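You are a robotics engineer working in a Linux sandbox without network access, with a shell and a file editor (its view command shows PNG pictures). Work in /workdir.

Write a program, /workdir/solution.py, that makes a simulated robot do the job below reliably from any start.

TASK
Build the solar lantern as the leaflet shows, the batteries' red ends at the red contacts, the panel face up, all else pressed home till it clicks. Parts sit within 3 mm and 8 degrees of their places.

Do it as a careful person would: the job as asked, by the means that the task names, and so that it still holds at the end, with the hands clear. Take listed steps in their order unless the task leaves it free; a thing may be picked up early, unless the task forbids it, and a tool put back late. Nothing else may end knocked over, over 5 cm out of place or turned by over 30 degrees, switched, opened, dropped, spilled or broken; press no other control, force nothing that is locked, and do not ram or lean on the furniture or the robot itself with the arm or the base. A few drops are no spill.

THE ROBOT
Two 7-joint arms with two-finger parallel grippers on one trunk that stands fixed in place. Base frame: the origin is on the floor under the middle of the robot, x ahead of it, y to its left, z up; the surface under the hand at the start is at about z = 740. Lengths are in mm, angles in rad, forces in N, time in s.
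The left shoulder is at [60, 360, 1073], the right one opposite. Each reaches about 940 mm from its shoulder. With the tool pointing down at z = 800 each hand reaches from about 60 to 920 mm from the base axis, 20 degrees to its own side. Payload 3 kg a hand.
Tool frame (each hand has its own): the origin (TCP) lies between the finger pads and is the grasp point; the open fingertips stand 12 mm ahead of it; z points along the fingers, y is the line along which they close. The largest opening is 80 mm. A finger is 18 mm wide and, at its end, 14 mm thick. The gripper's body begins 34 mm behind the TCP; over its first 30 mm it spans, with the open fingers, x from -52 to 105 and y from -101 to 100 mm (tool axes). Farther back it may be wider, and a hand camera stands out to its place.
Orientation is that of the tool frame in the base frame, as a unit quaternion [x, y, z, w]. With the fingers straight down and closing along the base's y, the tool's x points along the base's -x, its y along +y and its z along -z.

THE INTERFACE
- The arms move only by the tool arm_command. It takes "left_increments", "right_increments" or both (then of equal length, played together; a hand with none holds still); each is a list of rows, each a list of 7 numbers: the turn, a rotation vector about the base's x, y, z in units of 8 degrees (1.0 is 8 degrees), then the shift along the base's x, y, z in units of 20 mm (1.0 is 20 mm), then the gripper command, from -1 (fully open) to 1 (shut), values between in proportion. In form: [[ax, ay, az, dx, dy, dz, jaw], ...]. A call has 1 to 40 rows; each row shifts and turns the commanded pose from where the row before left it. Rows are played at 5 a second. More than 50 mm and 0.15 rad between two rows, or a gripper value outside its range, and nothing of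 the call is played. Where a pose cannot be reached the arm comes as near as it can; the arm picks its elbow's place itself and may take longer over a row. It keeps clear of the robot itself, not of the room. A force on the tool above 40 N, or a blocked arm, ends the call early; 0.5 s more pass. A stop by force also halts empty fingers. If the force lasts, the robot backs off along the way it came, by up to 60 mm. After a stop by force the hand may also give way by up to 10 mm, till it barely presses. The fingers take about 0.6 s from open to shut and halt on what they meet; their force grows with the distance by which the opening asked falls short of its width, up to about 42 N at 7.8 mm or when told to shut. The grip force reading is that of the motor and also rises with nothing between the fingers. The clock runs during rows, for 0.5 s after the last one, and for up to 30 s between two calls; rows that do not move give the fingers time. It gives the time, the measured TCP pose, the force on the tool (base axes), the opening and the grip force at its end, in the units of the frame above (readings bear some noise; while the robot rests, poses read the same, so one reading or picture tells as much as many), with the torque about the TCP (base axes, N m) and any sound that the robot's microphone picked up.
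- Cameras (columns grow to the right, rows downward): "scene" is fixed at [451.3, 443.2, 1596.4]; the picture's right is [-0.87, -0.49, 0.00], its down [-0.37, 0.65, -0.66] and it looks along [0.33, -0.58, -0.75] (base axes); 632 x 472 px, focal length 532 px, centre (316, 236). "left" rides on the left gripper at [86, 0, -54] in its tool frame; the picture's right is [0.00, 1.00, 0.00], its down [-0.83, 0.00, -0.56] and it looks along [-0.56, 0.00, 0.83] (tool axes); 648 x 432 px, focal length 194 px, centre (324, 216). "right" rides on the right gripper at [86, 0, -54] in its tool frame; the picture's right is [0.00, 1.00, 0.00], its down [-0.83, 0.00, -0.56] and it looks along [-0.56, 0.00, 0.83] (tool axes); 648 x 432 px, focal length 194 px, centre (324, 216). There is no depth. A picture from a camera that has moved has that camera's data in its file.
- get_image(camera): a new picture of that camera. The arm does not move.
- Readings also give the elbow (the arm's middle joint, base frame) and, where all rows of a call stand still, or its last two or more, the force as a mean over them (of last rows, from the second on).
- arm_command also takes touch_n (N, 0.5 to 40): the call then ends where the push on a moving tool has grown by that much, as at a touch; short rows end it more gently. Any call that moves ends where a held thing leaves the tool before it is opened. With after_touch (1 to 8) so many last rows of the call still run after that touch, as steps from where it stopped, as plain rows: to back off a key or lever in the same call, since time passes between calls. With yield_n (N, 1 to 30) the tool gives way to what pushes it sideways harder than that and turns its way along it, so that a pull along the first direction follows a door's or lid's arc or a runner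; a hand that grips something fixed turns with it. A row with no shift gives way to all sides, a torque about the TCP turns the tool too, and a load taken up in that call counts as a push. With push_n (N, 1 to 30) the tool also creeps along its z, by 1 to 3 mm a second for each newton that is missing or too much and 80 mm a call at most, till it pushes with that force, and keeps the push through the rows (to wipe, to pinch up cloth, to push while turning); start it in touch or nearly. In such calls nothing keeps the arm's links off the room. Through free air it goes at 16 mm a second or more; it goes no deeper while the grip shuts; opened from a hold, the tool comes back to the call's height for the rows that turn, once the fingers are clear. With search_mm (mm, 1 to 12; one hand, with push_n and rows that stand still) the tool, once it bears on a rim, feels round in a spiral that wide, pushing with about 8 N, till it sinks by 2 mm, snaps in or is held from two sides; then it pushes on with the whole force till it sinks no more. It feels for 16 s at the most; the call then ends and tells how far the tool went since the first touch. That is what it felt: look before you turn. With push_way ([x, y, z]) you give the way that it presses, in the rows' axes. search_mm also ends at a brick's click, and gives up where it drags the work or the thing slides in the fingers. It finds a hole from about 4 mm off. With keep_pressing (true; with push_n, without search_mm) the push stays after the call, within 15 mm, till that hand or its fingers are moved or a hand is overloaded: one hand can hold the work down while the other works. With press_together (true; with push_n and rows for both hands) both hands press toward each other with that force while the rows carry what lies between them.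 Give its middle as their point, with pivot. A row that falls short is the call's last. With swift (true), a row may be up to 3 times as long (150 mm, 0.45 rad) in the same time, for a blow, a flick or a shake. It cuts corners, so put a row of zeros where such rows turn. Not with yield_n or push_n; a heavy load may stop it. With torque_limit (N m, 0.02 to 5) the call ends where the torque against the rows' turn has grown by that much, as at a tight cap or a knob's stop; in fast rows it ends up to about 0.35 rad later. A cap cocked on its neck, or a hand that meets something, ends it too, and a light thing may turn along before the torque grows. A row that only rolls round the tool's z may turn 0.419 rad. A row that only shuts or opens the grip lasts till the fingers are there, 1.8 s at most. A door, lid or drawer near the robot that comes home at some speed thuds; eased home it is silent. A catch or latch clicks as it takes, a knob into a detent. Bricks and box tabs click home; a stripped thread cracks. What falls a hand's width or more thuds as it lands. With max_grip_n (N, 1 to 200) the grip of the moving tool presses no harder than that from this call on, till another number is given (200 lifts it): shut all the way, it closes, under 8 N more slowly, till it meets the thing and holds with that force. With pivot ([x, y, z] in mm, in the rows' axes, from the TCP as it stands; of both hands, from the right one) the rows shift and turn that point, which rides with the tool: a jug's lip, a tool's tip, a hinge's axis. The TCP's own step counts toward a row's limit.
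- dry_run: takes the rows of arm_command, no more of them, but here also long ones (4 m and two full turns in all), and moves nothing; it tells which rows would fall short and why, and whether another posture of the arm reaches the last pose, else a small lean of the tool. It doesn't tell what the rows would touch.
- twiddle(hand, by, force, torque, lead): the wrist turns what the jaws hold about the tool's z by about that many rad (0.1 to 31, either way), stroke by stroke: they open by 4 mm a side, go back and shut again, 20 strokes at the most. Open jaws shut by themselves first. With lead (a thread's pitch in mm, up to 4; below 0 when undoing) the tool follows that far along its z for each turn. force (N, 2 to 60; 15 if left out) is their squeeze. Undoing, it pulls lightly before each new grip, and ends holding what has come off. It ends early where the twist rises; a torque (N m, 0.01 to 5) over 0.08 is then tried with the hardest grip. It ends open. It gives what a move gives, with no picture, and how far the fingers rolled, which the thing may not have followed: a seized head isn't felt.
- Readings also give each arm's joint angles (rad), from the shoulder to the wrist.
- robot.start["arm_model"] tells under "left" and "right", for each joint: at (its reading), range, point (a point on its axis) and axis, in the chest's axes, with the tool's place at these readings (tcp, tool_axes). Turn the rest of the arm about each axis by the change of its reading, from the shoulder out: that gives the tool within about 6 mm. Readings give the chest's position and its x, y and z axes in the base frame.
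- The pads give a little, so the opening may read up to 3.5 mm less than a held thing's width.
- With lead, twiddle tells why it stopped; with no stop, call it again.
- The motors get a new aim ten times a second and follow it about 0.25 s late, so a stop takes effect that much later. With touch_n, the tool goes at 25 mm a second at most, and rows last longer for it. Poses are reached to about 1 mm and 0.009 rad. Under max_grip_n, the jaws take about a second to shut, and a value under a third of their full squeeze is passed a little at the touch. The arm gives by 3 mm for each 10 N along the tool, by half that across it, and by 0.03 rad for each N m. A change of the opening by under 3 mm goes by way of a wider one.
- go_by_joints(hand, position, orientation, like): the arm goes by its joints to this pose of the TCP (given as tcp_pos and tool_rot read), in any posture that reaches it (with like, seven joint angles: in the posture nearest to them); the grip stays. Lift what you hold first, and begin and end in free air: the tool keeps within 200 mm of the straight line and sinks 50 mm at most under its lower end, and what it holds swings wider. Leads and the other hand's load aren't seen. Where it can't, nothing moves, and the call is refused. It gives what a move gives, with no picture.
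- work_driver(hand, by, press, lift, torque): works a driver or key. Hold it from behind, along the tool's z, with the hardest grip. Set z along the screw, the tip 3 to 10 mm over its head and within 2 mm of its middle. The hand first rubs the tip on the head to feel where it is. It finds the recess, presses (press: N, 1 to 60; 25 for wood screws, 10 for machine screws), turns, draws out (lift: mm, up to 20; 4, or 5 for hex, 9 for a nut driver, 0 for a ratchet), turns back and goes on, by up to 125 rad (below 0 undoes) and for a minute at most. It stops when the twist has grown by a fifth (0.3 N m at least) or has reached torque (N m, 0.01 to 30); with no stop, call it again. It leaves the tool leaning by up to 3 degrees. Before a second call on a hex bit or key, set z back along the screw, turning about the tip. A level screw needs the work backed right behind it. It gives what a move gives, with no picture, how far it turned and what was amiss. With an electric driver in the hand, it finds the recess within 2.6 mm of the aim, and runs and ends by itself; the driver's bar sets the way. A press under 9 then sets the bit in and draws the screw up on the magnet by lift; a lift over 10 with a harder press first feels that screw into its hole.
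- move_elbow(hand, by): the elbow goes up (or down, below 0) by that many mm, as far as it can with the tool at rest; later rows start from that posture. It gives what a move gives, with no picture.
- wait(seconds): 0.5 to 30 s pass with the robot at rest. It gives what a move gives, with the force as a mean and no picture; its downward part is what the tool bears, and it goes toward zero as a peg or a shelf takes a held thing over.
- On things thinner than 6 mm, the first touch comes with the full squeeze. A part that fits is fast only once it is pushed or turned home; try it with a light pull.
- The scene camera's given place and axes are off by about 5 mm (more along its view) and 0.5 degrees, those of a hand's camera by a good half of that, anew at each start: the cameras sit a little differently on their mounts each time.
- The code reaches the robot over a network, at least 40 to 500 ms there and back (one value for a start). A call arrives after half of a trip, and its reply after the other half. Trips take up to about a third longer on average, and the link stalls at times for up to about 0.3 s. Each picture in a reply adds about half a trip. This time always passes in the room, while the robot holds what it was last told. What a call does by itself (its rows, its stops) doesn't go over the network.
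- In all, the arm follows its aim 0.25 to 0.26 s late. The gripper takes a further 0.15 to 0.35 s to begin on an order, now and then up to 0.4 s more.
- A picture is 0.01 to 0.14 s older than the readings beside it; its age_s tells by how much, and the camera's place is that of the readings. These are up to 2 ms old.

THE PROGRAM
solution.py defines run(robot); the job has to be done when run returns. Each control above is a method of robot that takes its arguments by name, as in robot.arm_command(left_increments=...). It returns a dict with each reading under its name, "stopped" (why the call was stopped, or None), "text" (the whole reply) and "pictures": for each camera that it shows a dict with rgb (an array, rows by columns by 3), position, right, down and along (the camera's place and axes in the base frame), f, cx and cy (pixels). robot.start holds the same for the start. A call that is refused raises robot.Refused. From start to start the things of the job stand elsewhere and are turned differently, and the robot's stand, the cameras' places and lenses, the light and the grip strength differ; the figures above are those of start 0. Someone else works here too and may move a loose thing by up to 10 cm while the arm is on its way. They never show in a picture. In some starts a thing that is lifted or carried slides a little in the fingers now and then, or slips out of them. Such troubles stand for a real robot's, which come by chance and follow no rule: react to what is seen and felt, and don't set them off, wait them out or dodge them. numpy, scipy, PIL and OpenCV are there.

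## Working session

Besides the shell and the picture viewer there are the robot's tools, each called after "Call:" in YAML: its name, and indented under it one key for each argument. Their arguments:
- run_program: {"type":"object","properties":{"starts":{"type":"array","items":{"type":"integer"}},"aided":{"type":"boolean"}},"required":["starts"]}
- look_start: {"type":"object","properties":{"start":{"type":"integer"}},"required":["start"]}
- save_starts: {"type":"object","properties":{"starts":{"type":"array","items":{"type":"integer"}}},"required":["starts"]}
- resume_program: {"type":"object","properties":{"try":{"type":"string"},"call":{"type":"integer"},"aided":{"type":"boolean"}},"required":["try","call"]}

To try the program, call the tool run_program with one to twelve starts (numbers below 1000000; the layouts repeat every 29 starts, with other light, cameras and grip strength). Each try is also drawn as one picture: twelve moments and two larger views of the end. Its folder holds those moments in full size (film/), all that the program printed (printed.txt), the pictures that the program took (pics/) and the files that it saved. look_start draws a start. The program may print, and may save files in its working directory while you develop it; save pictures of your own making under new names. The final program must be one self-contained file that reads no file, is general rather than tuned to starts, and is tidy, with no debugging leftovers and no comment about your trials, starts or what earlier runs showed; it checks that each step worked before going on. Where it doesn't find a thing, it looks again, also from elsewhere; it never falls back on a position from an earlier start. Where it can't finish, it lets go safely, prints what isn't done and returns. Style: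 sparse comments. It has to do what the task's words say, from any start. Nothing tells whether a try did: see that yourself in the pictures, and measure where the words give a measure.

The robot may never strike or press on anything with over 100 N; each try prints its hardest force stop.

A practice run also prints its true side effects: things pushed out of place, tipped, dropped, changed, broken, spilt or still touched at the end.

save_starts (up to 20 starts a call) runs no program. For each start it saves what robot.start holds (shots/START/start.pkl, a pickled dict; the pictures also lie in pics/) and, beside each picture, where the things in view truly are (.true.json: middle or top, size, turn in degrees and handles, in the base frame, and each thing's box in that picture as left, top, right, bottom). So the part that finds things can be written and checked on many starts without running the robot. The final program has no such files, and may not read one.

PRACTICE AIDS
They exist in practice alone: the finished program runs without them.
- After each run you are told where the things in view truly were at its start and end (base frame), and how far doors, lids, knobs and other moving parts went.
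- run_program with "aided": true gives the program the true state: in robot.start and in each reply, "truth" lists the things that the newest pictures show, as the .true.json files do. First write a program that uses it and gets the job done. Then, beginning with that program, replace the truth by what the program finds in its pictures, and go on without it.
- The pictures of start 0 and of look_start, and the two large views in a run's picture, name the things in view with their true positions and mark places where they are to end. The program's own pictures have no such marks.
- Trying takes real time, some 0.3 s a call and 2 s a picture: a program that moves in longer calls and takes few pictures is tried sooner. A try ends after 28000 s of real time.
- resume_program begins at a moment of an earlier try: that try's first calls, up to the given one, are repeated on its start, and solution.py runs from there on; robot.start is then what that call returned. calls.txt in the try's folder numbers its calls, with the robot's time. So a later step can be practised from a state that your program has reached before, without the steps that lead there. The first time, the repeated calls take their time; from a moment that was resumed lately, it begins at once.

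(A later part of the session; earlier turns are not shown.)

```bash
cd /workdir && for d in 034_start35 034_start36 034_start38 034_start33 034_start24; do echo == $d; sed -n '/PLAN panel frame/,/THUMB/p' runs/$d/printed.txt | tail -n +6 | cut -c1-175; done; for r in 028 030 034 035; do N=3000 python3 dev/sm.py $r | grep -o "|\(RO\|FR\)[lr] [^C|]*C" | sed 's/slid([^)]*)//g; s/E([^)]*)//g' | sort | uniq -c; done
```

```text
== 034_start35
[564|777]   watch [(array([787.2,  91.3, 945.8]), -90, 40)] worker 0
[564|780]   pic 90 foot 0.82 at [787.7 -70.2 756.5] yaw -90.7 tilt 0.0
[564|780]      held 0.84 w 57.5 slid [ 0.   0.3 -0.2] [ 0.1 -0.2  0. ] panel frame at [787.2 -69.1 917. ] yaw 89.5 tilt 0.1
[566|786]   pic 92 foot 0.79 at [787.6 -70.4 756.5] yaw -90.7 tilt 0.0
[566|786]      held 0.88 w 57.5 slid [ 0.6 -0.  -0.7] [ 0.1 -0.1  0.1] panel frame at [787.1 -69.3 891.6] yaw 89.5 tilt 0.2
[569|792]    #349 r {'touch_n': 2} at [788.5, -70.1, 888.7] F [-0.5, 0.5, -0.6] w 57.5  stopped in row 10 (right hand): touch;
[571|795]    #350 r {'touch_n': 2} at [788.7, -70.3, 883.8] F [-0.5, 0.1, -0.6] w 57.5  stopped in row 10 (right hand): touch;
[574|798]    #351 r {} at [789.6, -70.1, 883.4] F [-0.6, -0.7, 0.2] w 68.2 pop, pop 
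[577|802]   CONFIRM True clicked False sure 0.92 misfit 1.9 panel frame at [787.5 -70.6 870.6] yaw 89.3 tilt 0.5
[584|808] THUMB panel frame 8
== 034_start36
[654|889]   watch [(array([774.2,  85.2, 944.9]), -89, 21)] worker -2
[654|893]   pic 95 foot 0.86 at [ 772.6 -115.2  756.5] yaw -91.5 tilt 0.0
[654|893]      held 0.88 w 57.7 slid [ 0.   0.  -0.6] [-0.2 -0.2 -0.1] panel frame at [ 775.  -114.5  919.3] yaw -1.5 tilt 0.3
[658|898]   pic 97 foot 0.84 at [ 772.6 -115.3  756.5] yaw -91.4 tilt 0.0
[658|898]      held 0.95 w 57.7 slid [-0.2 -0.2 -0.2] [-0.4  0.1  0. ] panel frame at [ 770.5 -116.   893.6] yaw -2.0 tilt 0.6
[660|906]    #368 r {'touch_n': 2} at [771.5, -115.6, 889.0] F [0.5, 0.5, 0.3] w 57.7 pop stopped in row 12 (right hand): touch;
[664|912]    #369 r {'touch_n': 2} at [771.3, -115.6, 878.5] F [1.3, 0.8, -0.9] w 57.7  
[671|918]   CONFIRM True clicked False sure 0.97 misfit 1.9 panel frame at [ 772.4 -115.3  870.6] yaw -1.6 tilt 0.5
[678|923] THUMB panel frame 8
== 034_start38
[576|813]   watch [(array([751.9, 111.9, 945.5]), -104, 19)] worker -16
[576|817]   pic 93 foot 0.81 at [702.8 -76.1 756.5] yaw -105.8 tilt 0.0
[576|817]      held 0.85 w 57.5 slid [ 0.2 -0.2 -0.7] [ 0.1 -0.4 -0.3] panel frame at [702.1 -78.7 921.7] yaw -16.0 tilt 0.4
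[579|823]   pic 95 foot 0.77 at [702.9 -76.  756.5] yaw -105.8 tilt 0.0
[579|823]      held 0.90 w 57.5 slid [ 0.1 -0.3 -0.8] [-0.1 -0.2 -0.4] panel frame at [703.3 -75.1 891.7] yaw -15.8 tilt 0.2
[581|831]    #371 r {'touch_n': 2} at [703.6, -74.4, 887.8] F [-0.5, -1.1, -0.1] w 57.5 pop stopped in row 11 (right hand): touch;
[587|836]   CONFIRM True clicked False sure 0.88 misfit 1.7 panel frame at [702.6 -75.9 870.5] yaw -15.9 tilt 0.3
[594|841] THUMB panel frame 8
== 034_start33
[672|858]   watch [(array([554.8, -46. , 946.4]), -1, 40)] worker 86
[672|861]   pic 90 foot 0.87 at [752.9 -46.4 756.5] yaw -93.6 tilt 0.0
[672|861]      held 0.89 w 57.4 slid [ 0.7 -0.5 -0.9] [-0.1 -0.2  0. ] panel frame at [753.1 -46.6 918.6] yaw 86.1 tilt 0.1
[675|868]   pic 92 foot 0.86 at [753.3 -46.5 756.5] yaw -93.8 tilt 0.0
[675|868]      held 0.88 w 57.4 slid [ 0.8 -0.7 -1.2] [-0.2  0.1  0.1] panel frame at [752.9 -45.4 893.4] yaw 86.5 tilt 0.3
[678|879]    #356 r {'touch_n': 2} at [753.2, -46.3, 877.0] F [0.4, -0.2, 1.5] w 57.4  stopped in row 25 (right hand): touch;
[688|884]   CONFIRM True clicked False sure 0.83 misfit 2.3 panel frame at [753.5 -46.3 870.8] yaw 86.1 tilt 0.7
[695|888] THUMB panel frame 8
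== 034_start24
[566|796]   watch [(array([695. ,  51.8, 945.7]), -75, 40)] worker 17
[566|799]   pic 90 foot 0.83 at [ 737.4 -103.9  756.5] yaw -73.6 tilt 0.0
[566|799]      held 0.80 w 57.3 slid [ 0.9 -0.3 -1.4] [-0.1  0.1 -0.1] panel frame at [ 735.8 -103.8  919.3] yaw 16.7 tilt 0.2
[569|806]   pic 92 foot 0.82 at [ 737.5 -104.   756.5] yaw -73.6 tilt 0.0
[569|806]      held 0.90 w 57.3 slid [ 0.7 -1.6 -1.6] [-0.3  0.2 -0.2] panel frame at [ 737.3 -103.8  892.2] yaw 16.4 tilt 0.2
[572|812]    #337 r {'touch_n': 2} at [737.9, -101.7, 889.6] F [-0.3, 1.0, 0.8] w 57.3  stopped in row 7 (right hand): touch; 
[574|815]    #338 r {'touch_n': 2} at [738.0, -101.7, 889.6] F [0.1, 0.2, 0.9] w 57.3  stopped in row 4 (right hand): touch; 
[575|819]    #339 r {'touch_n': 2.5} at [737.7, -103.0, 886.4] F [-0.9, -1.1, 0.6] w 57.3  stopped in row 6 (right hand): touch; 
[580|825]   CONFIRM True clicked False sure 0.89 misfit 2.0 panel frame at [ 737.2 -104.1  870.7] yaw 15.6 tilt 0.1
[587|830] THUMB panel frame 8
      3 |FRr t C
      1 |FRr t3ppt C
      1 |FRr ttp C
      5 |ROr t C
      4 |FRr t C
      1 |FRr t3 C
      1 |FRr tp C
      1 |FRr tpt C
      1 |FRr tt {#351pp} C
      8 |ROr t C
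      6 |FRr t C
      5 |ROr t C
      1 |ROr tp CTraceback (most recent call last):
  File "/workdir/dev/sm.py", line 11, in <module>
    nm={'solar panel':'PV','panel frame':'FR'}.get(m[2],m[2][:2].upper())
                                                   ~^^^
TypeError: 'NoneType' object is not subscriptable
```

```bash
cd /workdir && ls -lt dev | head -60; ls runs | tr '\n' ' '
```

```text
total 100
-rw-r--r-- 1 agent agent 3123 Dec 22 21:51 sm.py
-rw-r--r-- 1 agent agent  892 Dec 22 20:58 x_drop.py
-rw-r--r-- 1 agent agent 4276 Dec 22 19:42 mc.py
-rw-r--r-- 1 agent agent 6302 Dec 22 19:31 debug.py
-rw-r--r-- 1 agent agent 5419 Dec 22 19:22 lib.py
-rw-r--r-- 1 agent agent  829 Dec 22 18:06 x_pull.py
-rw-r--r-- 1 agent agent  466 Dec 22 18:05 ed.py
-rw-r--r-- 1 agent agent  393 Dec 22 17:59 x_a.py
-rw-r--r-- 1 agent agent  982 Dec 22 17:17 x_base.py
-rw-r--r-- 1 agent agent  908 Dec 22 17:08 x_pop.py
-rwxr-xr-x 1 agent agent  282 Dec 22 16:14 pl.sh
-rw-r--r-- 1 agent agent 1110 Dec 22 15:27 x_align.py
-rw-r--r-- 1 agent agent  330 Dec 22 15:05 tr.py
-rw-r--r-- 1 agent agent 1428 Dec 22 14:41 ex4.py
-rw-r--r-- 1 agent agent 2893 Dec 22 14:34 base1.py
-rw-r--r-- 1 agent agent 3412 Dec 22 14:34 ex3.py
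-rw-r--r-- 1 agent agent 1231 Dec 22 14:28 ex2.py
-rw-r--r-- 1 agent agent 5765 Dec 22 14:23 meas.py
-rw-r--r-- 1 agent agent  911 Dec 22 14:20 view.py
-rw-r--r-- 1 agent agent 1841 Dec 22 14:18 ex1.py
-rw-r--r-- 1 agent agent 2615 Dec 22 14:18 base0.py
003_start0 004_start18 005_start18 006_start18 007_start18 008_start3 009_start18 010_start1 010_start2 010_start5 011_start1 011_start17 011_start18 011_start2 012_start1 012_start18 012_start2 013_start1 013_start10 013_start2 013_start4 013_start6 013_start7 013_start8 013_start9 014_start1 014_start2 014_start4 014_start6 014_start7 014_start9 015_start9 016_start9 017_start9 018_start9 019_start9 020_start9 021_start9 022_start9 023_start9 024_start9 025_start9 026_start9 027_start1 027_start11 027_start12 027_start13 027_start2 027_start7 028_start1 028_start13 028_start14 028_start15 028_start2 028_start7 029_start16 029_start19 029_start20 029_start21 029_start22 029_start23 030_start24 030_start25 030_start26 030_start27 030_start28 030_start32 031_start32 032_start26 033_start10 033_start24 033_start3 033_start5 033_start8 033_start9 034_start24 034_start33 034_start34 034_start35 034_start36 034_start37 034_start38 034_start39 035_start10 035_start24 035_start3 035_start5 035_start8 035_start9 
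```

```bash
cd /workdir && cat dev/x_align.py dev/x_base.py dev/x_pop.py dev/x_a.py dev/ed.py; for r in 015 016 017 018 019; do echo == $r; head -c 1500 runs/${r}_start9/printed.txt; done
```

```text
def _run(robot):
    job = Job(robot); arm = job.arms[1]
    job.park(job.arms[0])
    for P, yaw in (((700, -100, 900), -60), ((800, -150, 900), 10)):
        G = tool(P, yaw, 5)
        arm.move(raised(G, 40)); arm.move(G, step=10)
        def say(t): print(t, 'err', (arm.T - arm.aim)[:3, 3], 'pos', (arm.T - G)[:3, 3], 'rot', turn_between(arm.aim, arm.T))
        say('arrive')
        for _ in range(2): arm.play([arm.aim] * 3); say('hold')
        for ax in ((1, 0, 0), (0, 1, 0)):
            for d in (.5, .5, .5, .5, -.5, -.5, -.5, -.5):
                arm.play([shifted(arm.aim, np.array(ax) * d)]); say(f'step {ax} {d}')
        for d in (-3, -3, -3):
            arm.play(arm.route([raised(arm.aim, d)], 1.4, False)); say('down')
        for k in range(3):
            A = arm.aim
            arm.play([shifted(A, (0, 0, 1.5)), shifted(A, (0, 0, -1)), shifted(A, (0, 0, .5)), A]); say('dither z')
        for k in range(3):
            A = arm.aim
            arm.play([shifted(A, d) for d in ((2, 2, 0), (-1.6, -1.6, 0), (1.2, 1.2, 0), (-.8, -.8, 0), (.4, .4, 0), (0, 0, 0))]); say('dither xy')


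class X:
    def __init__(s, robot, hand, other):
        s.r, s.h, s.o = robot, hand, other
        s.st = dict(robot.start); s.arm = Arm(robot, hand, s.st); s.arm.opening = 0; s.heard = ''
    def say(s, tag):
        s.heard = s.st.pop('heard', '') or ''
        print(tag, 'p', s.st[s.h + '_tcp_pos'], 'F', s.st[s.h + '_wrist_force'], 'M', s.st.get(s.h + '_mean force'), 'T', s.st[s.h + '_wrist_torque'], 'w', s.arm.width, s.heard, flush=True)
        s.st.pop(s.h + '_mean force', None)
    def push(s, F, n=8, **o): s.arm.play([s.arm.aim] * n, push_n=F, push_way=[0, 0, -1], **o); s.say(f'push {F} {o}')
    def zs(s): return [(t['name'][-5:], t['centre'][2]) for t in s.r.get_image(camera=s.o)['truth'] if t['name'][-4:] in ('foot', 'unit', 'hade', 'roof', 'post', 'rame', 'anel', 'tery')]
    def pull(s, up=4):
        s.push(1); s.arm.move(raised(s.arm.aim, up), step=1); s.say('lifted')
        print('PULL', s.zs())
        s.arm.feel(up + 4, 1.5, 0.5); s.say('back')


def run(robot):
    st = dict(robot.start); arm = Arm(robot, 'left', st); arm.opening = 0
    def say(tag): print(tag, 'z', st['left_tcp_pos'][2], 'F', st['left_wrist_force'], 'T', st['left_wrist_torque'], st.get('heard') or '', flush=True)
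    def push(F, n=5, **o): arm.play([arm.aim] * n, push_n=F, push_way=[0, 0, -1], **o); say(f'push {F} {o}')
    def pull():
        push(1); arm.move(raised(arm.aim, 4), step=1); say('lifted')
        print('PULL', [(t['name'][-5:], t['centre'][2]) for t in robot.get_image(camera='right')['truth'] if t['name'][-4:] in ('foot', 'unit', 'hade')])
        arm.feel(8, 1.5, 0.5); say('back')
    arm.feel(20, 1.5, 0.8); say('touch')
    seen = 0
    for F in (2, 4, 6, 8, 10, 12, 14, 17, 20, 25, 30):
        push(F, 8)
        if st.get('heard'):
            print(st['text'][:900] if not seen else ''); seen += 1
            pull()
    pull()
    print(' ' * 100)

def run(robot):
    x = X(robot, 'right', 'left'); arm = x.arm
    arm.feel(22, 3, 1.4); x.say('first')
    for F in (2, 2, 2.5, 2.5, 3, 3, 3.5, 3.5, 4, 4, 4.5, 5, 5.5, 6, 7, 8):
        arm.feel(6, F, 0.5); x.say(f'touch {F}')
        if x.heard: break
    for F in (2, 3, 4, 5, 6, 8):
        if 'pop' in x.heard: break
        arm.feel(6, F, 0.5); x.say(f'after {F}')
    print(' ' * 100)
def sub(path, a, b, n=1):
    path = '/workdir/' + path
    s=open(path).read(); assert s.count(a)>=1, (path,a); open(path,'w').write(s.replace(a,b) if n==0 else s.replace(a,b,n))
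def cut(path, start, end, new):
    path = '/workdir/' + path
    s=open(path).read(); i=s.index(start); j=len(s) if end is None else s.index(end,i+1); open(path,'w').write(s[:i]+new+s[j:])
A,B,C,D,P,J=('src/'+n+'.py' for n in ('a_geom','b_shapes','c_vision','d_arm','e_plan','f_job'))
== 015
touch z 845.7 F [-0.3, 0.0, -0.1] T [0.04, 0.01, -0.03] 
push 2 {} z 840.8 F [-0.2, 1.3, -0.7] T [0.01, -0.01, -0.06] 
push 4 {} z 839.5 F [-1.3, 3.1, 4.5] T [0.19, 0.11, -0.05] snap
time: 256.2
left_tcp_pos: [706.8, -75.9, 839.5]
left_tool_rot: [0.139, 0.989, -0.006, 0.044]
left_wrist_force: [-1.3, 3.1, 4.5]
left_mean force: [-0.77, 2.21, 2.89]
left_wrist_torque: [0.19, 0.11, -0.05]
left_grip_width: 53.6
left_finger_force: 31.4
left_joint angles: [0.953, 1.079, -0.571, 1.145, 0.562, 0.981, 0.086]
left_elbow: [275.3, 131.8, 1160.3]
right_tcp_pos: [663.8, -230.6, 901.3]
right_tool_rot: [-0.571, 0.747, 0.206, 0.27]
right_wrist_force: [-0.2, -0.2, -0.6]
right_mean force: [-0.08, -0.04, 0.23]
right_wrist_torque: [-0.01, 0.0, 0.02]
right_grip_width: 79.9
right_finger_force: 0.0
right_joint angles: [-1.187, 1.426, 1.381, 2.058, -1.105, 0.738, -0.681]
right_elbow: [251.6, -621.8, 1104.0]
left joints allow a turn about the tool's z of: [4.189, -2.094]
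chest position: [-0.1, 0.2, 1073.1]
chest axes: [[1.0, 0.0, 0.0001], [0.0, 1.0, -0.0001], [-0.0001, 0.0001, 1.0]]
heard: snap
push 1 {} z 839.5 F [0.3, 2.5, -1.1] T [0.15, 0.07, -0.06] snap
lifted z 843.2 F [-0.2, 0.2, -4.5] T [-0.04, -0.02, -0.01] snap
PULL [(' foot', 760.0), (' unit', 794.0), ('shade', 822.0)]
back z 839.5 F [-0.5, 0.2, -1.2] T [0.01, 0.04, -0.01] snap
push 6 {} z 839.5 F [-2.0, 1.1, 4.3] T [0.08, 0.1, 0.03] snap

push 1 {} z 839.5 F [-0.1, -0.3, -0.2] T [0.01, 0.03, -0.02] snap
lifted z 841.4 F [0.1, -0.3, -5.5] T [-== 016
touch p [706.9, -76.0, 845.7] F [-0.3, 0.0, -0.1] M None T [0.04, 0.01, -0.03] w 53.6 
push 2 {'yield_n': 1} p [706.7, -75.9, 840.5] F [-0.6, -0.4, 1.6] M [-0.1, 0.77, 0.07] T [0.02, -0.04, -0.02] w 53.6 
push 3 {'yield_n': 1} p [706.6, -75.9, 840.3] F [0.1, -0.6, 2.8] M [-0.12, 0.08, 2.51] T [0.01, 0.02, 0.02] w 53.6 
push 4 {'yield_n': 1} p [706.7, -76.0, 839.2] F [0.4, 1.0, 3.0] M [0.21, 0.58, 3.05] T [0.08, 0.04, 0.02] w 53.6 snap, pop
push 1 {} p [706.4, -76.0, 839.2] F [0.9, -0.9, 1.9] M [0.56, 0.03, 1.08] T [0.03, 0.05, 0.03] w 53.6 
lifted p [706.4, -76.1, 842.7] F [0.2, -1.1, -0.4] M None T [0.01, 0.0, 0.01] w 53.6 
PULL [(' foot', 756.0), ('panel', 756.0), (' unit', 793.0), ('shade', 821.0), (' post', 804.0), (' post', 804.0), (' post', 804.0), (' post', 804.0), (' roof', 754.0), ('frame', 748.0)]
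back p [706.4, -75.8, 841.6] F [0.0, -0.2, -1.1] M None T [0.04, -0.01, 0.03] w 53.6 
push 8 {'yield_n': 1} p [706.7, -76.2, 839.3] F [0.2, -0.3, 8.0] M [-0.06, 0.42, 6.25] T [0.09, 0.14, -0.02] w 53.6 
side p [706.7, -76.2, 839.3] F [-0.1, -0.7, 7.3] M [0.5, -0.1, 8.3] T [0.07, 0.15, 0.0] w 53.6 
side p [706.6, -76.0, 839.3] F [0.7, -1.7, 8.1] M [1.54, -2.27, 8.19] T [0.04, 0.13, -0.01] w 53.6 
side p [706.7, -76.0, 839.3] F [-1.1, -1.6, 8.1] M [-0.99, -1.53, 8.55] T [0.08, 0.13, 0.02] w 53.6 
side p [706.7, -75.7, 839.3] F [-0.3, -1.8, 8.2] M [-0.24, -3.11, 8.26] T [0.04, 0.11, 0.01] w 53.6 
side p [706.8, -75.7, 839.3] F [0.3, -4.2, 9.1] M [-0.56, -3.31, 7.97] T [0.05, == 017
touch p [706.9, -76.0, 845.7] F [-0.3, 0.0, -0.1] M None T [0.04, 0.01, -0.03] w 53.6 
push 2 {'yield_n': 1} p [706.7, -75.9, 840.5] F [-0.6, -0.4, 1.6] M [-0.1, 0.77, 0.07] T [0.02, -0.04, -0.02] w 53.6 
push 3 {'yield_n': 1} p [706.6, -75.9, 840.3] F [0.1, -0.6, 2.8] M [-0.12, 0.08, 2.51] T [0.01, 0.02, 0.02] w 53.6 
push 4 {'yield_n': 1} p [706.7, -76.0, 839.2] F [0.4, 1.0, 3.0] M [0.21, 0.58, 3.05] T [0.08, 0.04, 0.02] w 53.6 snap, pop
push 1 {} p [706.4, -76.0, 839.2] F [0.9, -0.9, 1.9] M [0.56, 0.03, 1.08] T [0.03, 0.05, 0.03] w 53.6 
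lifted 5 p [706.3, -76.3, 843.0] F [0.2, -1.0, -0.5] M None T [0.0, 0.0, 0.01] w 53.6 
[(' foot', 756.0), ('panel', 756.0), (' unit', 794.0), ('shade', 822.0)]
down p [706.5, -76.1, 840.5] F [0.3, 0.3, -0.4] M None T [0.08, -0.02, 0.05] w 53.6 
push 2 {'yield_n': 1} p [706.4, -76.0, 840.4] F [-0.2, 0.3, 1.4] M [0.15, 0.36, 1.57] T [0.03, -0.02, -0.02] w 53.6 
push 4 {'yield_n': 1} p [706.7, -76.3, 839.8] F [-0.2, 1.1, 3.5] M [-0.37, 0.42, 2.74] T [0.06, 0.01, 0.01] w 53.6 
push 8 {'yield_n': 1} p [706.6, -76.3, 839.2] F [-1.5, 0.4, 7.0] M [-0.25, 0.76, 6.63] T [0.09, 0.13, 0.04] w 53.6 
push 14 {'yield_n': 1} p [706.6, -76.3, 839.2] F [0.2, -2.2, 14.3] M [-0.47, 0.01, 12.64] T [0.11, 0.15, 0.01] w 53.6 
push 1 {} p [705.8, -75.4, 839.5] F [2.8, -1.1, 1.8] M [2.45, -1.77, 2.19] T [-0.11, -0.17, 0.04] w 53.6 
lifted 7 p [704.8, -74.2, 845.6] F [0.2, 0.7, -1.1] M None T [0.02, 0.0, 0.02] w 53.6 
[(' foot', 756.0), ('panel', 756.0), (' unit', == 018
touch p [706.9, -76.0, 845.7] F [-0.3, 0.0, -0.1] M None T [0.04, 0.01, -0.03] w 53.6 
push 1.5 {'yield_n': 1} p [706.7, -75.8, 841.6] F [-0.2, 1.1, -0.7] M [-0.15, 0.09, -0.3] T [0.0, -0.01, -0.05] w 53.6 
open p [706.7, -76.1, 841.4] F [0.0, -0.7, 0.3] M [-0.33, 0.16, 0.05] T [-0.01, 0.01, 0.02] w 63.6 
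[(' foot', 756.0), ('panel', 756.0), (' unit', 790.0), ('shade', 819.0)]
over p [704.9, -75.0, 871.3] F [0.1, 0.4, 0.3] M [-0.1, -0.04, 0.08] T [0.02, 0.01, -0.04] w 39.6 
push 2 {'yield_n': 1} p [705.2, -75.9, 867.3] F [0.4, 0.4, 3.9] M [-0.1, 0.0, 0.82] T [0.04, 0.01, -0.01] w 39.6 
push 3 {'yield_n': 1} p [705.2, -75.9, 867.3] F [-0.7, 0.3, 3.4] M [-0.36, 0.19, 2.78] T [0.03, 0.0, -0.03] w 39.6 
push 4 {'yield_n': 1} p [705.1, -75.5, 866.4] F [-1.2, 1.4, 5.1] M [-0.59, 0.44, 3.34] T [0.04, 0.02, 0.0] w 39.6 snap
push 5 {'yield_n': 1} p [705.0, -75.3, 866.2] F [-1.4, 0.8, 5.1] M [-0.77, 0.37, 4.86] T [0.06, -0.02, 0.0] w 39.4 pop
                                                                                                    
== 019
near p [706.9, -76.2, 841.4] F [0.0, 2.6, -0.8] M None T [0.14, 0.02, -0.05] w 53.6 
step 0 p [706.8, -76.0, 841.4] F [-0.3, 1.9, -0.5] M [-0.13, 0.75, -0.26] T [0.04, 0.0, -0.07] w 53.6 
step 1 p [706.8, -76.0, 841.3] F [-0.1, 0.1, 0.0] M [-0.4, 0.68, -0.2] T [0.04, 0.02, 0.0] w 53.6 
step 2 p [706.8, -76.0, 840.4] F [-0.2, 1.3, 0.3] M [-0.01, 0.5, 0.47] T [0.02, 0.0, -0.01] w 53.6 
step 3 p [706.8, -76.0, 840.3] F [0.4, -0.7, 2.2] M [0.25, 0.17, 2.41] T [0.01, 0.02, 0.03] w 53.6 
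step 4 p [706.7, -76.0, 840.2] F [0.3, 0.5, 2.9] M [0.14, -0.21, 2.6] T [0.03, 0.01, 0.01] w 53.6 
step 5 p [706.6, -75.6, 839.3] F [-0.2, -0.4, 3.2] M [0.19, 0.15, 2.76] T [0.15, 0.08, 0.02] w 53.6 snap, pop
                                                                                                    
```

```bash
cd /workdir && grep -l "dither" runs/*/printed.txt | head -1 | xargs head -c 7000
```

```text
arrive err [ 0.1 -1.6  0.1] pos [ 0.1 -1.6  0.1] rot [-0.1  0.1 -0.1]
hold err [ 0.1 -1.5  0.1] pos [ 0.1 -1.5  0.1] rot [-0.1  0.1 -0.1]
hold err [ 0.1 -1.5  0.1] pos [ 0.1 -1.5  0.1] rot [-0.1  0.1 -0.1]
step (1, 0, 0) 0.5 err [ 0.4 -0.4 -0.1] pos [ 0.9 -0.4 -0.1] rot [-0.1  0.1 -0.1]
step (1, 0, 0) 0.5 err [ 0.  -0.4  0.1] pos [ 1.  -0.4  0.1] rot [-0.1  0.1 -0.1]
step (1, 0, 0) 0.5 err [ 0.3 -0.2  0. ] pos [ 1.8 -0.2  0. ] rot [-0.1  0.1 -0.1]
step (1, 0, 0) 0.5 err [1.  0.1 0.4] pos [3.  0.1 0.4] rot [-0.1  0.1 -0.1]
step (1, 0, 0) -0.5 err [1.4 0.1 0.2] pos [2.9 0.1 0.2] rot [-0.1  0.1 -0.1]
step (1, 0, 0) -0.5 err [ 0.5 -0.2  1.1] pos [ 1.5 -0.2  1.1] rot [-0.1  0.1 -0.1]
step (1, 0, 0) -0.5 err [ 0.  -0.4  0.7] pos [ 0.5 -0.4  0.7] rot [-0.1  0.1 -0.1]
step (1, 0, 0) -0.5 err [ 0.5 -0.4  0.6] pos [ 0.5 -0.4  0.6] rot [-0.1  0.1 -0.1]
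step (0, 1, 0) 0.5 err [ 0.5 -0.9  0.6] pos [ 0.5 -0.4  0.6] rot [-0.1  0.1 -0.1]
step (0, 1, 0) 0.5 err [ 0.1 -0.2  0.9] pos [0.1 0.8 0.9] rot [-0.1  0.1 -0.1]
step (0, 1, 0) 0.5 err [-0.1  0.1  0.8] pos [-0.1  1.6  0.8] rot [-0.1  0.1 -0.1]
step (0, 1, 0) 0.5 err [-0.1 -0.4  0.6] pos [-0.1  1.6  0.6] rot [-0.1  0.1 -0.1]
step (0, 1, 0) -0.5 err [-0.1  0.1  0.7] pos [-0.1  1.6  0.7] rot [-0.1  0.1 -0.1]
step (0, 1, 0) -0.5 err [ 0.1 -0.5  0.9] pos [0.1 0.5 0.9] rot [-0.1  0.1 -0.1]
step (0, 1, 0) -0.5 err [0.1 0.  0.9] pos [0.1 0.5 0.9] rot [-0.1  0.1 -0.1]
step (0, 1, 0) -0.5 err [-0.4 -0.6  0.9] pos [-0.4 -0.6  0.9] rot [-0.1  0.1 -0.1]
down err [ 0.1 -0.4  0.7] pos [ 0.1 -0.4 -2.3] rot [-0.1  0.1 -0.1]
down err [ 0.1 -0.5  0.8] pos [ 0.1 -0.5 -5.2] rot [-0.1  0.1 -0.1]
down err [-0.1 -0.5  0.1] pos [-0.1 -0.5 -8.9] rot [-0.1  0.1 -0.1]
dither z err [ 0.2 -0.4 -0.3] pos [ 0.2 -0.4 -9.3] rot [-0.1  0.1 -0.1]
dither z err [-0.2 -0.6  1.1] pos [-0.2 -0.6 -7.9] rot [-0.1  0.1 -0.1]
dither z err [ 0.  -0.4  0.1] pos [ 0.  -0.4 -8.9] rot [-0.1  0.1 -0.1]
dither xy err [ 0.2 -0.4  0.2] pos [ 0.2 -0.4 -8.8] rot [-0.1  0.1 -0.1]
dither xy err [ 0.7 -0.3 -0.1] pos [ 0.7 -0.3 -9.1] rot [-0.1  0.1 -0.1]
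dither xy err [-0.4 -0.8  0.4] pos [-0.4 -0.8 -8.6] rot [-0.1  0.1 -0.1]
arrive err [0.6 0.4 0.4] pos [0.6 0.4 0.4] rot [-0.1  0.   0.2]
hold err [0.6 0.4 0.5] pos [0.6 0.4 0.5] rot [-0.1  0.   0.2]
hold err [0.5 0.4 0.5] pos [0.5 0.4 0.5] rot [-0.1  0.   0.2]
step (1, 0, 0) 0.5 err [0.  0.4 0.5] pos [0.5 0.4 0.5] rot [0.  0.1 0.2]
step (1, 0, 0) 0.5 err [ 0.6 -0.2  0.3] pos [ 1.6 -0.2  0.3] rot [0.  0.1 0.1]
step (1, 0, 0) 0.5 err [ 0.2 -0.2  0.4] pos [ 1.7 -0.2  0.4] rot [-0.1  0.   0.2]
step (1, 0, 0) 0.5 err [ 0.9 -1.2  0.2] pos [ 2.9 -1.2  0.2] rot [0.  0.1 0.1]
step (1, 0, 0) -0.5 err [ 0.3 -0.5  0.6] pos [ 1.8 -0.5  0.6] rot [-0.1  0.   0.2]
step (1, 0, 0) -0.5 err [ 0.8 -0.5  0.4] pos [ 1.8 -0.5  0.4] rot [0.  0.1 0.2]
step (1, 0, 0) -0.5 err [ 0.8 -0.7 -0.3] pos [ 1.3 -0.7 -0.3] rot [-0.1 -0.1  0.1]
step (1, 0, 0) -0.5 err [ 0.2 -0.6  0.8] pos [ 0.2 -0.6  0.8] rot [-0.1 -0.1  0.2]
step (0, 1, 0) 0.5 err [-0.2 -0.3 -0.1] pos [-0.2  0.2 -0.1] rot [-0.1  0.   0.2]
step (0, 1, 0) 0.5 err [-0.4  0.4  0. ] pos [-0.4  1.4  0. ] rot [-0.1  0.   0.2]
step (0, 1, 0) 0.5 err [-0.4 -0.1  0. ] pos [-0.4  1.4  0. ] rot [0.  0.1 0.2]
step (0, 1, 0) 0.5 err [-0.4 -0.6  0. ] pos [-0.4  1.4  0. ] rot [-0.1  0.   0.2]
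step (0, 1, 0) -0.5 err [-0.4 -0.1  0. ] pos [-0.4  1.4  0. ] rot [-0.1  0.   0.2]
step (0, 1, 0) -0.5 err [-0.4  0.3  0. ] pos [-0.4  1.3  0. ] rot [-0.1  0.   0.2]
step (0, 1, 0) -0.5 err [-0.4  0.8  0. ] pos [-0.4  1.3  0. ] rot [-0.1  0.   0.2]
step (0, 1, 0) -0.5 err [-0.3  0.1 -0.1] pos [-0.3  0.1 -0.1] rot [0.  0.1 0.1]
down err [-0.3  0.3  0.7] pos [-0.3  0.3 -2.3] rot [-0.1  0.   0.2]
down err [0.6 0.5 0.9] pos [ 0.6  0.5 -5.1] rot [-0.1  0.   0.2]
down err [0.8 0.4 0.6] pos [ 0.8  0.4 -8.4] rot [-0.1  0.   0.2]
dither z err [0.9 0.4 1. ] pos [ 0.9  0.4 -8. ] rot [0.  0.1 0.2]
dither z err [-0.2  0.1  0.3] pos [-0.2  0.1 -8.7] rot [0.  0.1 0.2]
dither z err [-0.2 -0.1  0.7] pos [-0.2 -0.1 -8.3] rot [-0.1  0.   0.2]
dither xy err [0.8 0.2 0.2] pos [ 0.8  0.2 -8.8] rot [-0.1  0.   0.2]
dither xy err [1.2 0.6 0.1] pos [ 1.2  0.6 -8.9] rot [-0.1  0.   0.2]
dither xy err [ 0.5 -0.2  0.6] pos [ 0.5 -0.2 -8.4] rot [0.  0.1 0.2]
[82|68] END pictures 0 calls 59
```

```bash
cd /workdir && grep -h -B4 -A6 "was refused" runs/*/printed.txt | cut -c1-330 | head -60; grep -h "TROUBLE" runs/02[7-9]*/printed.txt runs/03*/printed.txt | sed 's/^[^ ]* //' | cut -c1-90 | sort | uniq -c | sort -rn
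```

```text
[256|298]   pic 37 sure 0.95 lamp unit at [795.1 323.8 774. ] yaw 10.0 tilt 0.0 ERR [0.1 0.8 0. ] yaw -0.0 truetilt 0
[258|301]   pic 38 sure 0.97 lamp unit at [795.4 323.3 774. ] yaw 10.0 tilt 0.0 ERR [0.4 0.3 0. ] yaw 0.0 truetilt 0
[259|303]    #138 l {'touch_n': 4} at [795.5, 323.1, 798.4] F [0.8, 0.5, 0.0] w 38.3  
[265|308]    #142 l {} at [788.1, 265.0, 910.9] F [-0.2, -0.7, 0.2] w 0.2  stopped in row 9 (left hand): the held thing left the tool; the comman
arm_command was refused: row 1 steps farther than a row can; nothing moved; trying again
[292|353]   tumbled 0.86 pic 42 from [784.5 302.  764.3] lamp unit at [785.9 302.9 774.3] yaw -57.2 tilt 0.1 ERR [-0.1 -0.1  0.3] yaw -0.2 truetilt 0
[292|355]   hunt 0.95 lamp unit at [785.9 303.  774. ] yaw 32.7 tilt 0.0 ERR [-0.1 -0.   0. ] yaw -0.3 truetilt 0
[292|355]   RETRIEVED lamp unit at [785.9 303.  774. ] yaw 32.7 tilt 0.0 ERR [-0.1 -0.   0. ] yaw -0.3 truetilt 0
[292|368] PLAN lamp unit left last=True cost 5.4 lean 15 to [ 740.4 -108.3  756. ] call 158
[318|373]   pic 43 sure 0.96 lamp unit at [785.3 303.1 774. ] yaw 32.4 tilt 0.0 ERR [-0.7  0.1  0. ] yaw -0.6 truetilt 0
[320|376]   pic 44 sure 0.96 lamp unit at [786.  302.5 774. ] yaw 32.5 tilt 0.0 ERR [ 0.  -0.5  0. ] yaw -0.5 truetilt 0
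--
[94|128]    #43 r {'touch_n': 3} at [747.7, -94.5, 785.3] F [0.9, -0.5, -0.4] w 12.9  stopped in row 8 (right hand): touch; 
[97|131]    #44 r {'push_n': 12, 'yield_n': 2} at [748.4, -94.5, 774.5] F [-2.5, -1.8, 11.7] w 12.9 snap 
[99|133]    #45 r {'push_n': 1, 'yield_n': 2} at [747.7, -94.9, 774.7] F [1.0, -0.1, -0.3] w 12.9  
[106|137] FILLED battery snaps 1 pops 0
[108|139] TROUBLE in unfold go_by_joints was refused: it found no way there; nothing moved
go_by_joints was refused: it found no way there; nothing moved; trying again
[117|146] PLAN battery right last=True cost 5.6 lean 10 then 10 tilted 0 to [718.9 -89.8 760. ] call 52
[123|151]   pic 17 sure 0.90 parts rest at [638.2 121.1 747.5] yaw -78.4 tilt 0.0
[126|154]   pic 18 sure 0.82 parts rest at [638.7 120.8 747.5] yaw -78.9 tilt 0.0
[128|157]    #58 r {'touch_n': 4} at [634.1, 135.7, 763.4] F [0.6, 0.8, 0.5] w 29.5  
[141|170]   pic 19 sure 0.91 foot at [733.2 -92.6 756.5] yaw -102.1 tilt 0.0
[147|177]   watch [(array([518.2, -93.5, 863.8]), 0, 40)] worker 78
     22 TROUBLE in search cannot find the solar panel
     22 TROUBLE in choose no way to bring the post to its place
     16 TROUBLE in choose no way to bring the battery to its place
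     12 TROUBLE in deliver the roof is not seen in its seat
     12 TROUBLE in carry things do not stay put
      9 TROUBLE in search no clear way for the right arm
      8 TROUBLE in choose no way to bring the lamp unit to its place
      8 TROUBLE in approach no way to bring the solar panel to its place
      5 TROUBLE in approach no clear way for the left arm
      4 TROUBLE in choose no way to bring the solar panel to its place
      4 TROUBLE in carry the left arm fell short
      4 TROUBLE in approach no way to bring the lamp unit to its place
      3 TROUBLE in fill no way to bring the solar panel to its place
      3 TROUBLE in fill no way to bring the post to its place
      3 TROUBLE in fill no way to bring the lamp unit to its place
      2 TROUBLE in take the post slipped out
      2 TROUBLE in fill no way to bring the battery to its place
      2 TROUBLE in fill cannot find the solar panel
      2 TROUBLE in deliver the solar panel is not in its seat
      2 TROUBLE in choose the left arm fell short
      2 TROUBLE in carry no clear way for the left arm
      1 TROUBLE in unfold go_by_joints was refused: it found no way there; nothing moved
      1 TROUBLE in take the grip on the post is 12.0 mm wide
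      1 TROUBLE in put_back the left arm fell short
      1 TROUBLE in insert the solar panel slipped out
      1 TROUBLE in insert the post does not go in
      1 TROUBLE in fill things do not stay put
      1 TROUBLE in fill the roof is not seen in its seat
      1 TROUBLE in fill no clear way for the right arm
      1 TROUBLE in fill no clear way for the left arm
      1 TROUBLE in deliver the post is not seen in its seat
      1 TROUBLE in carry the solar panel slipped out
```

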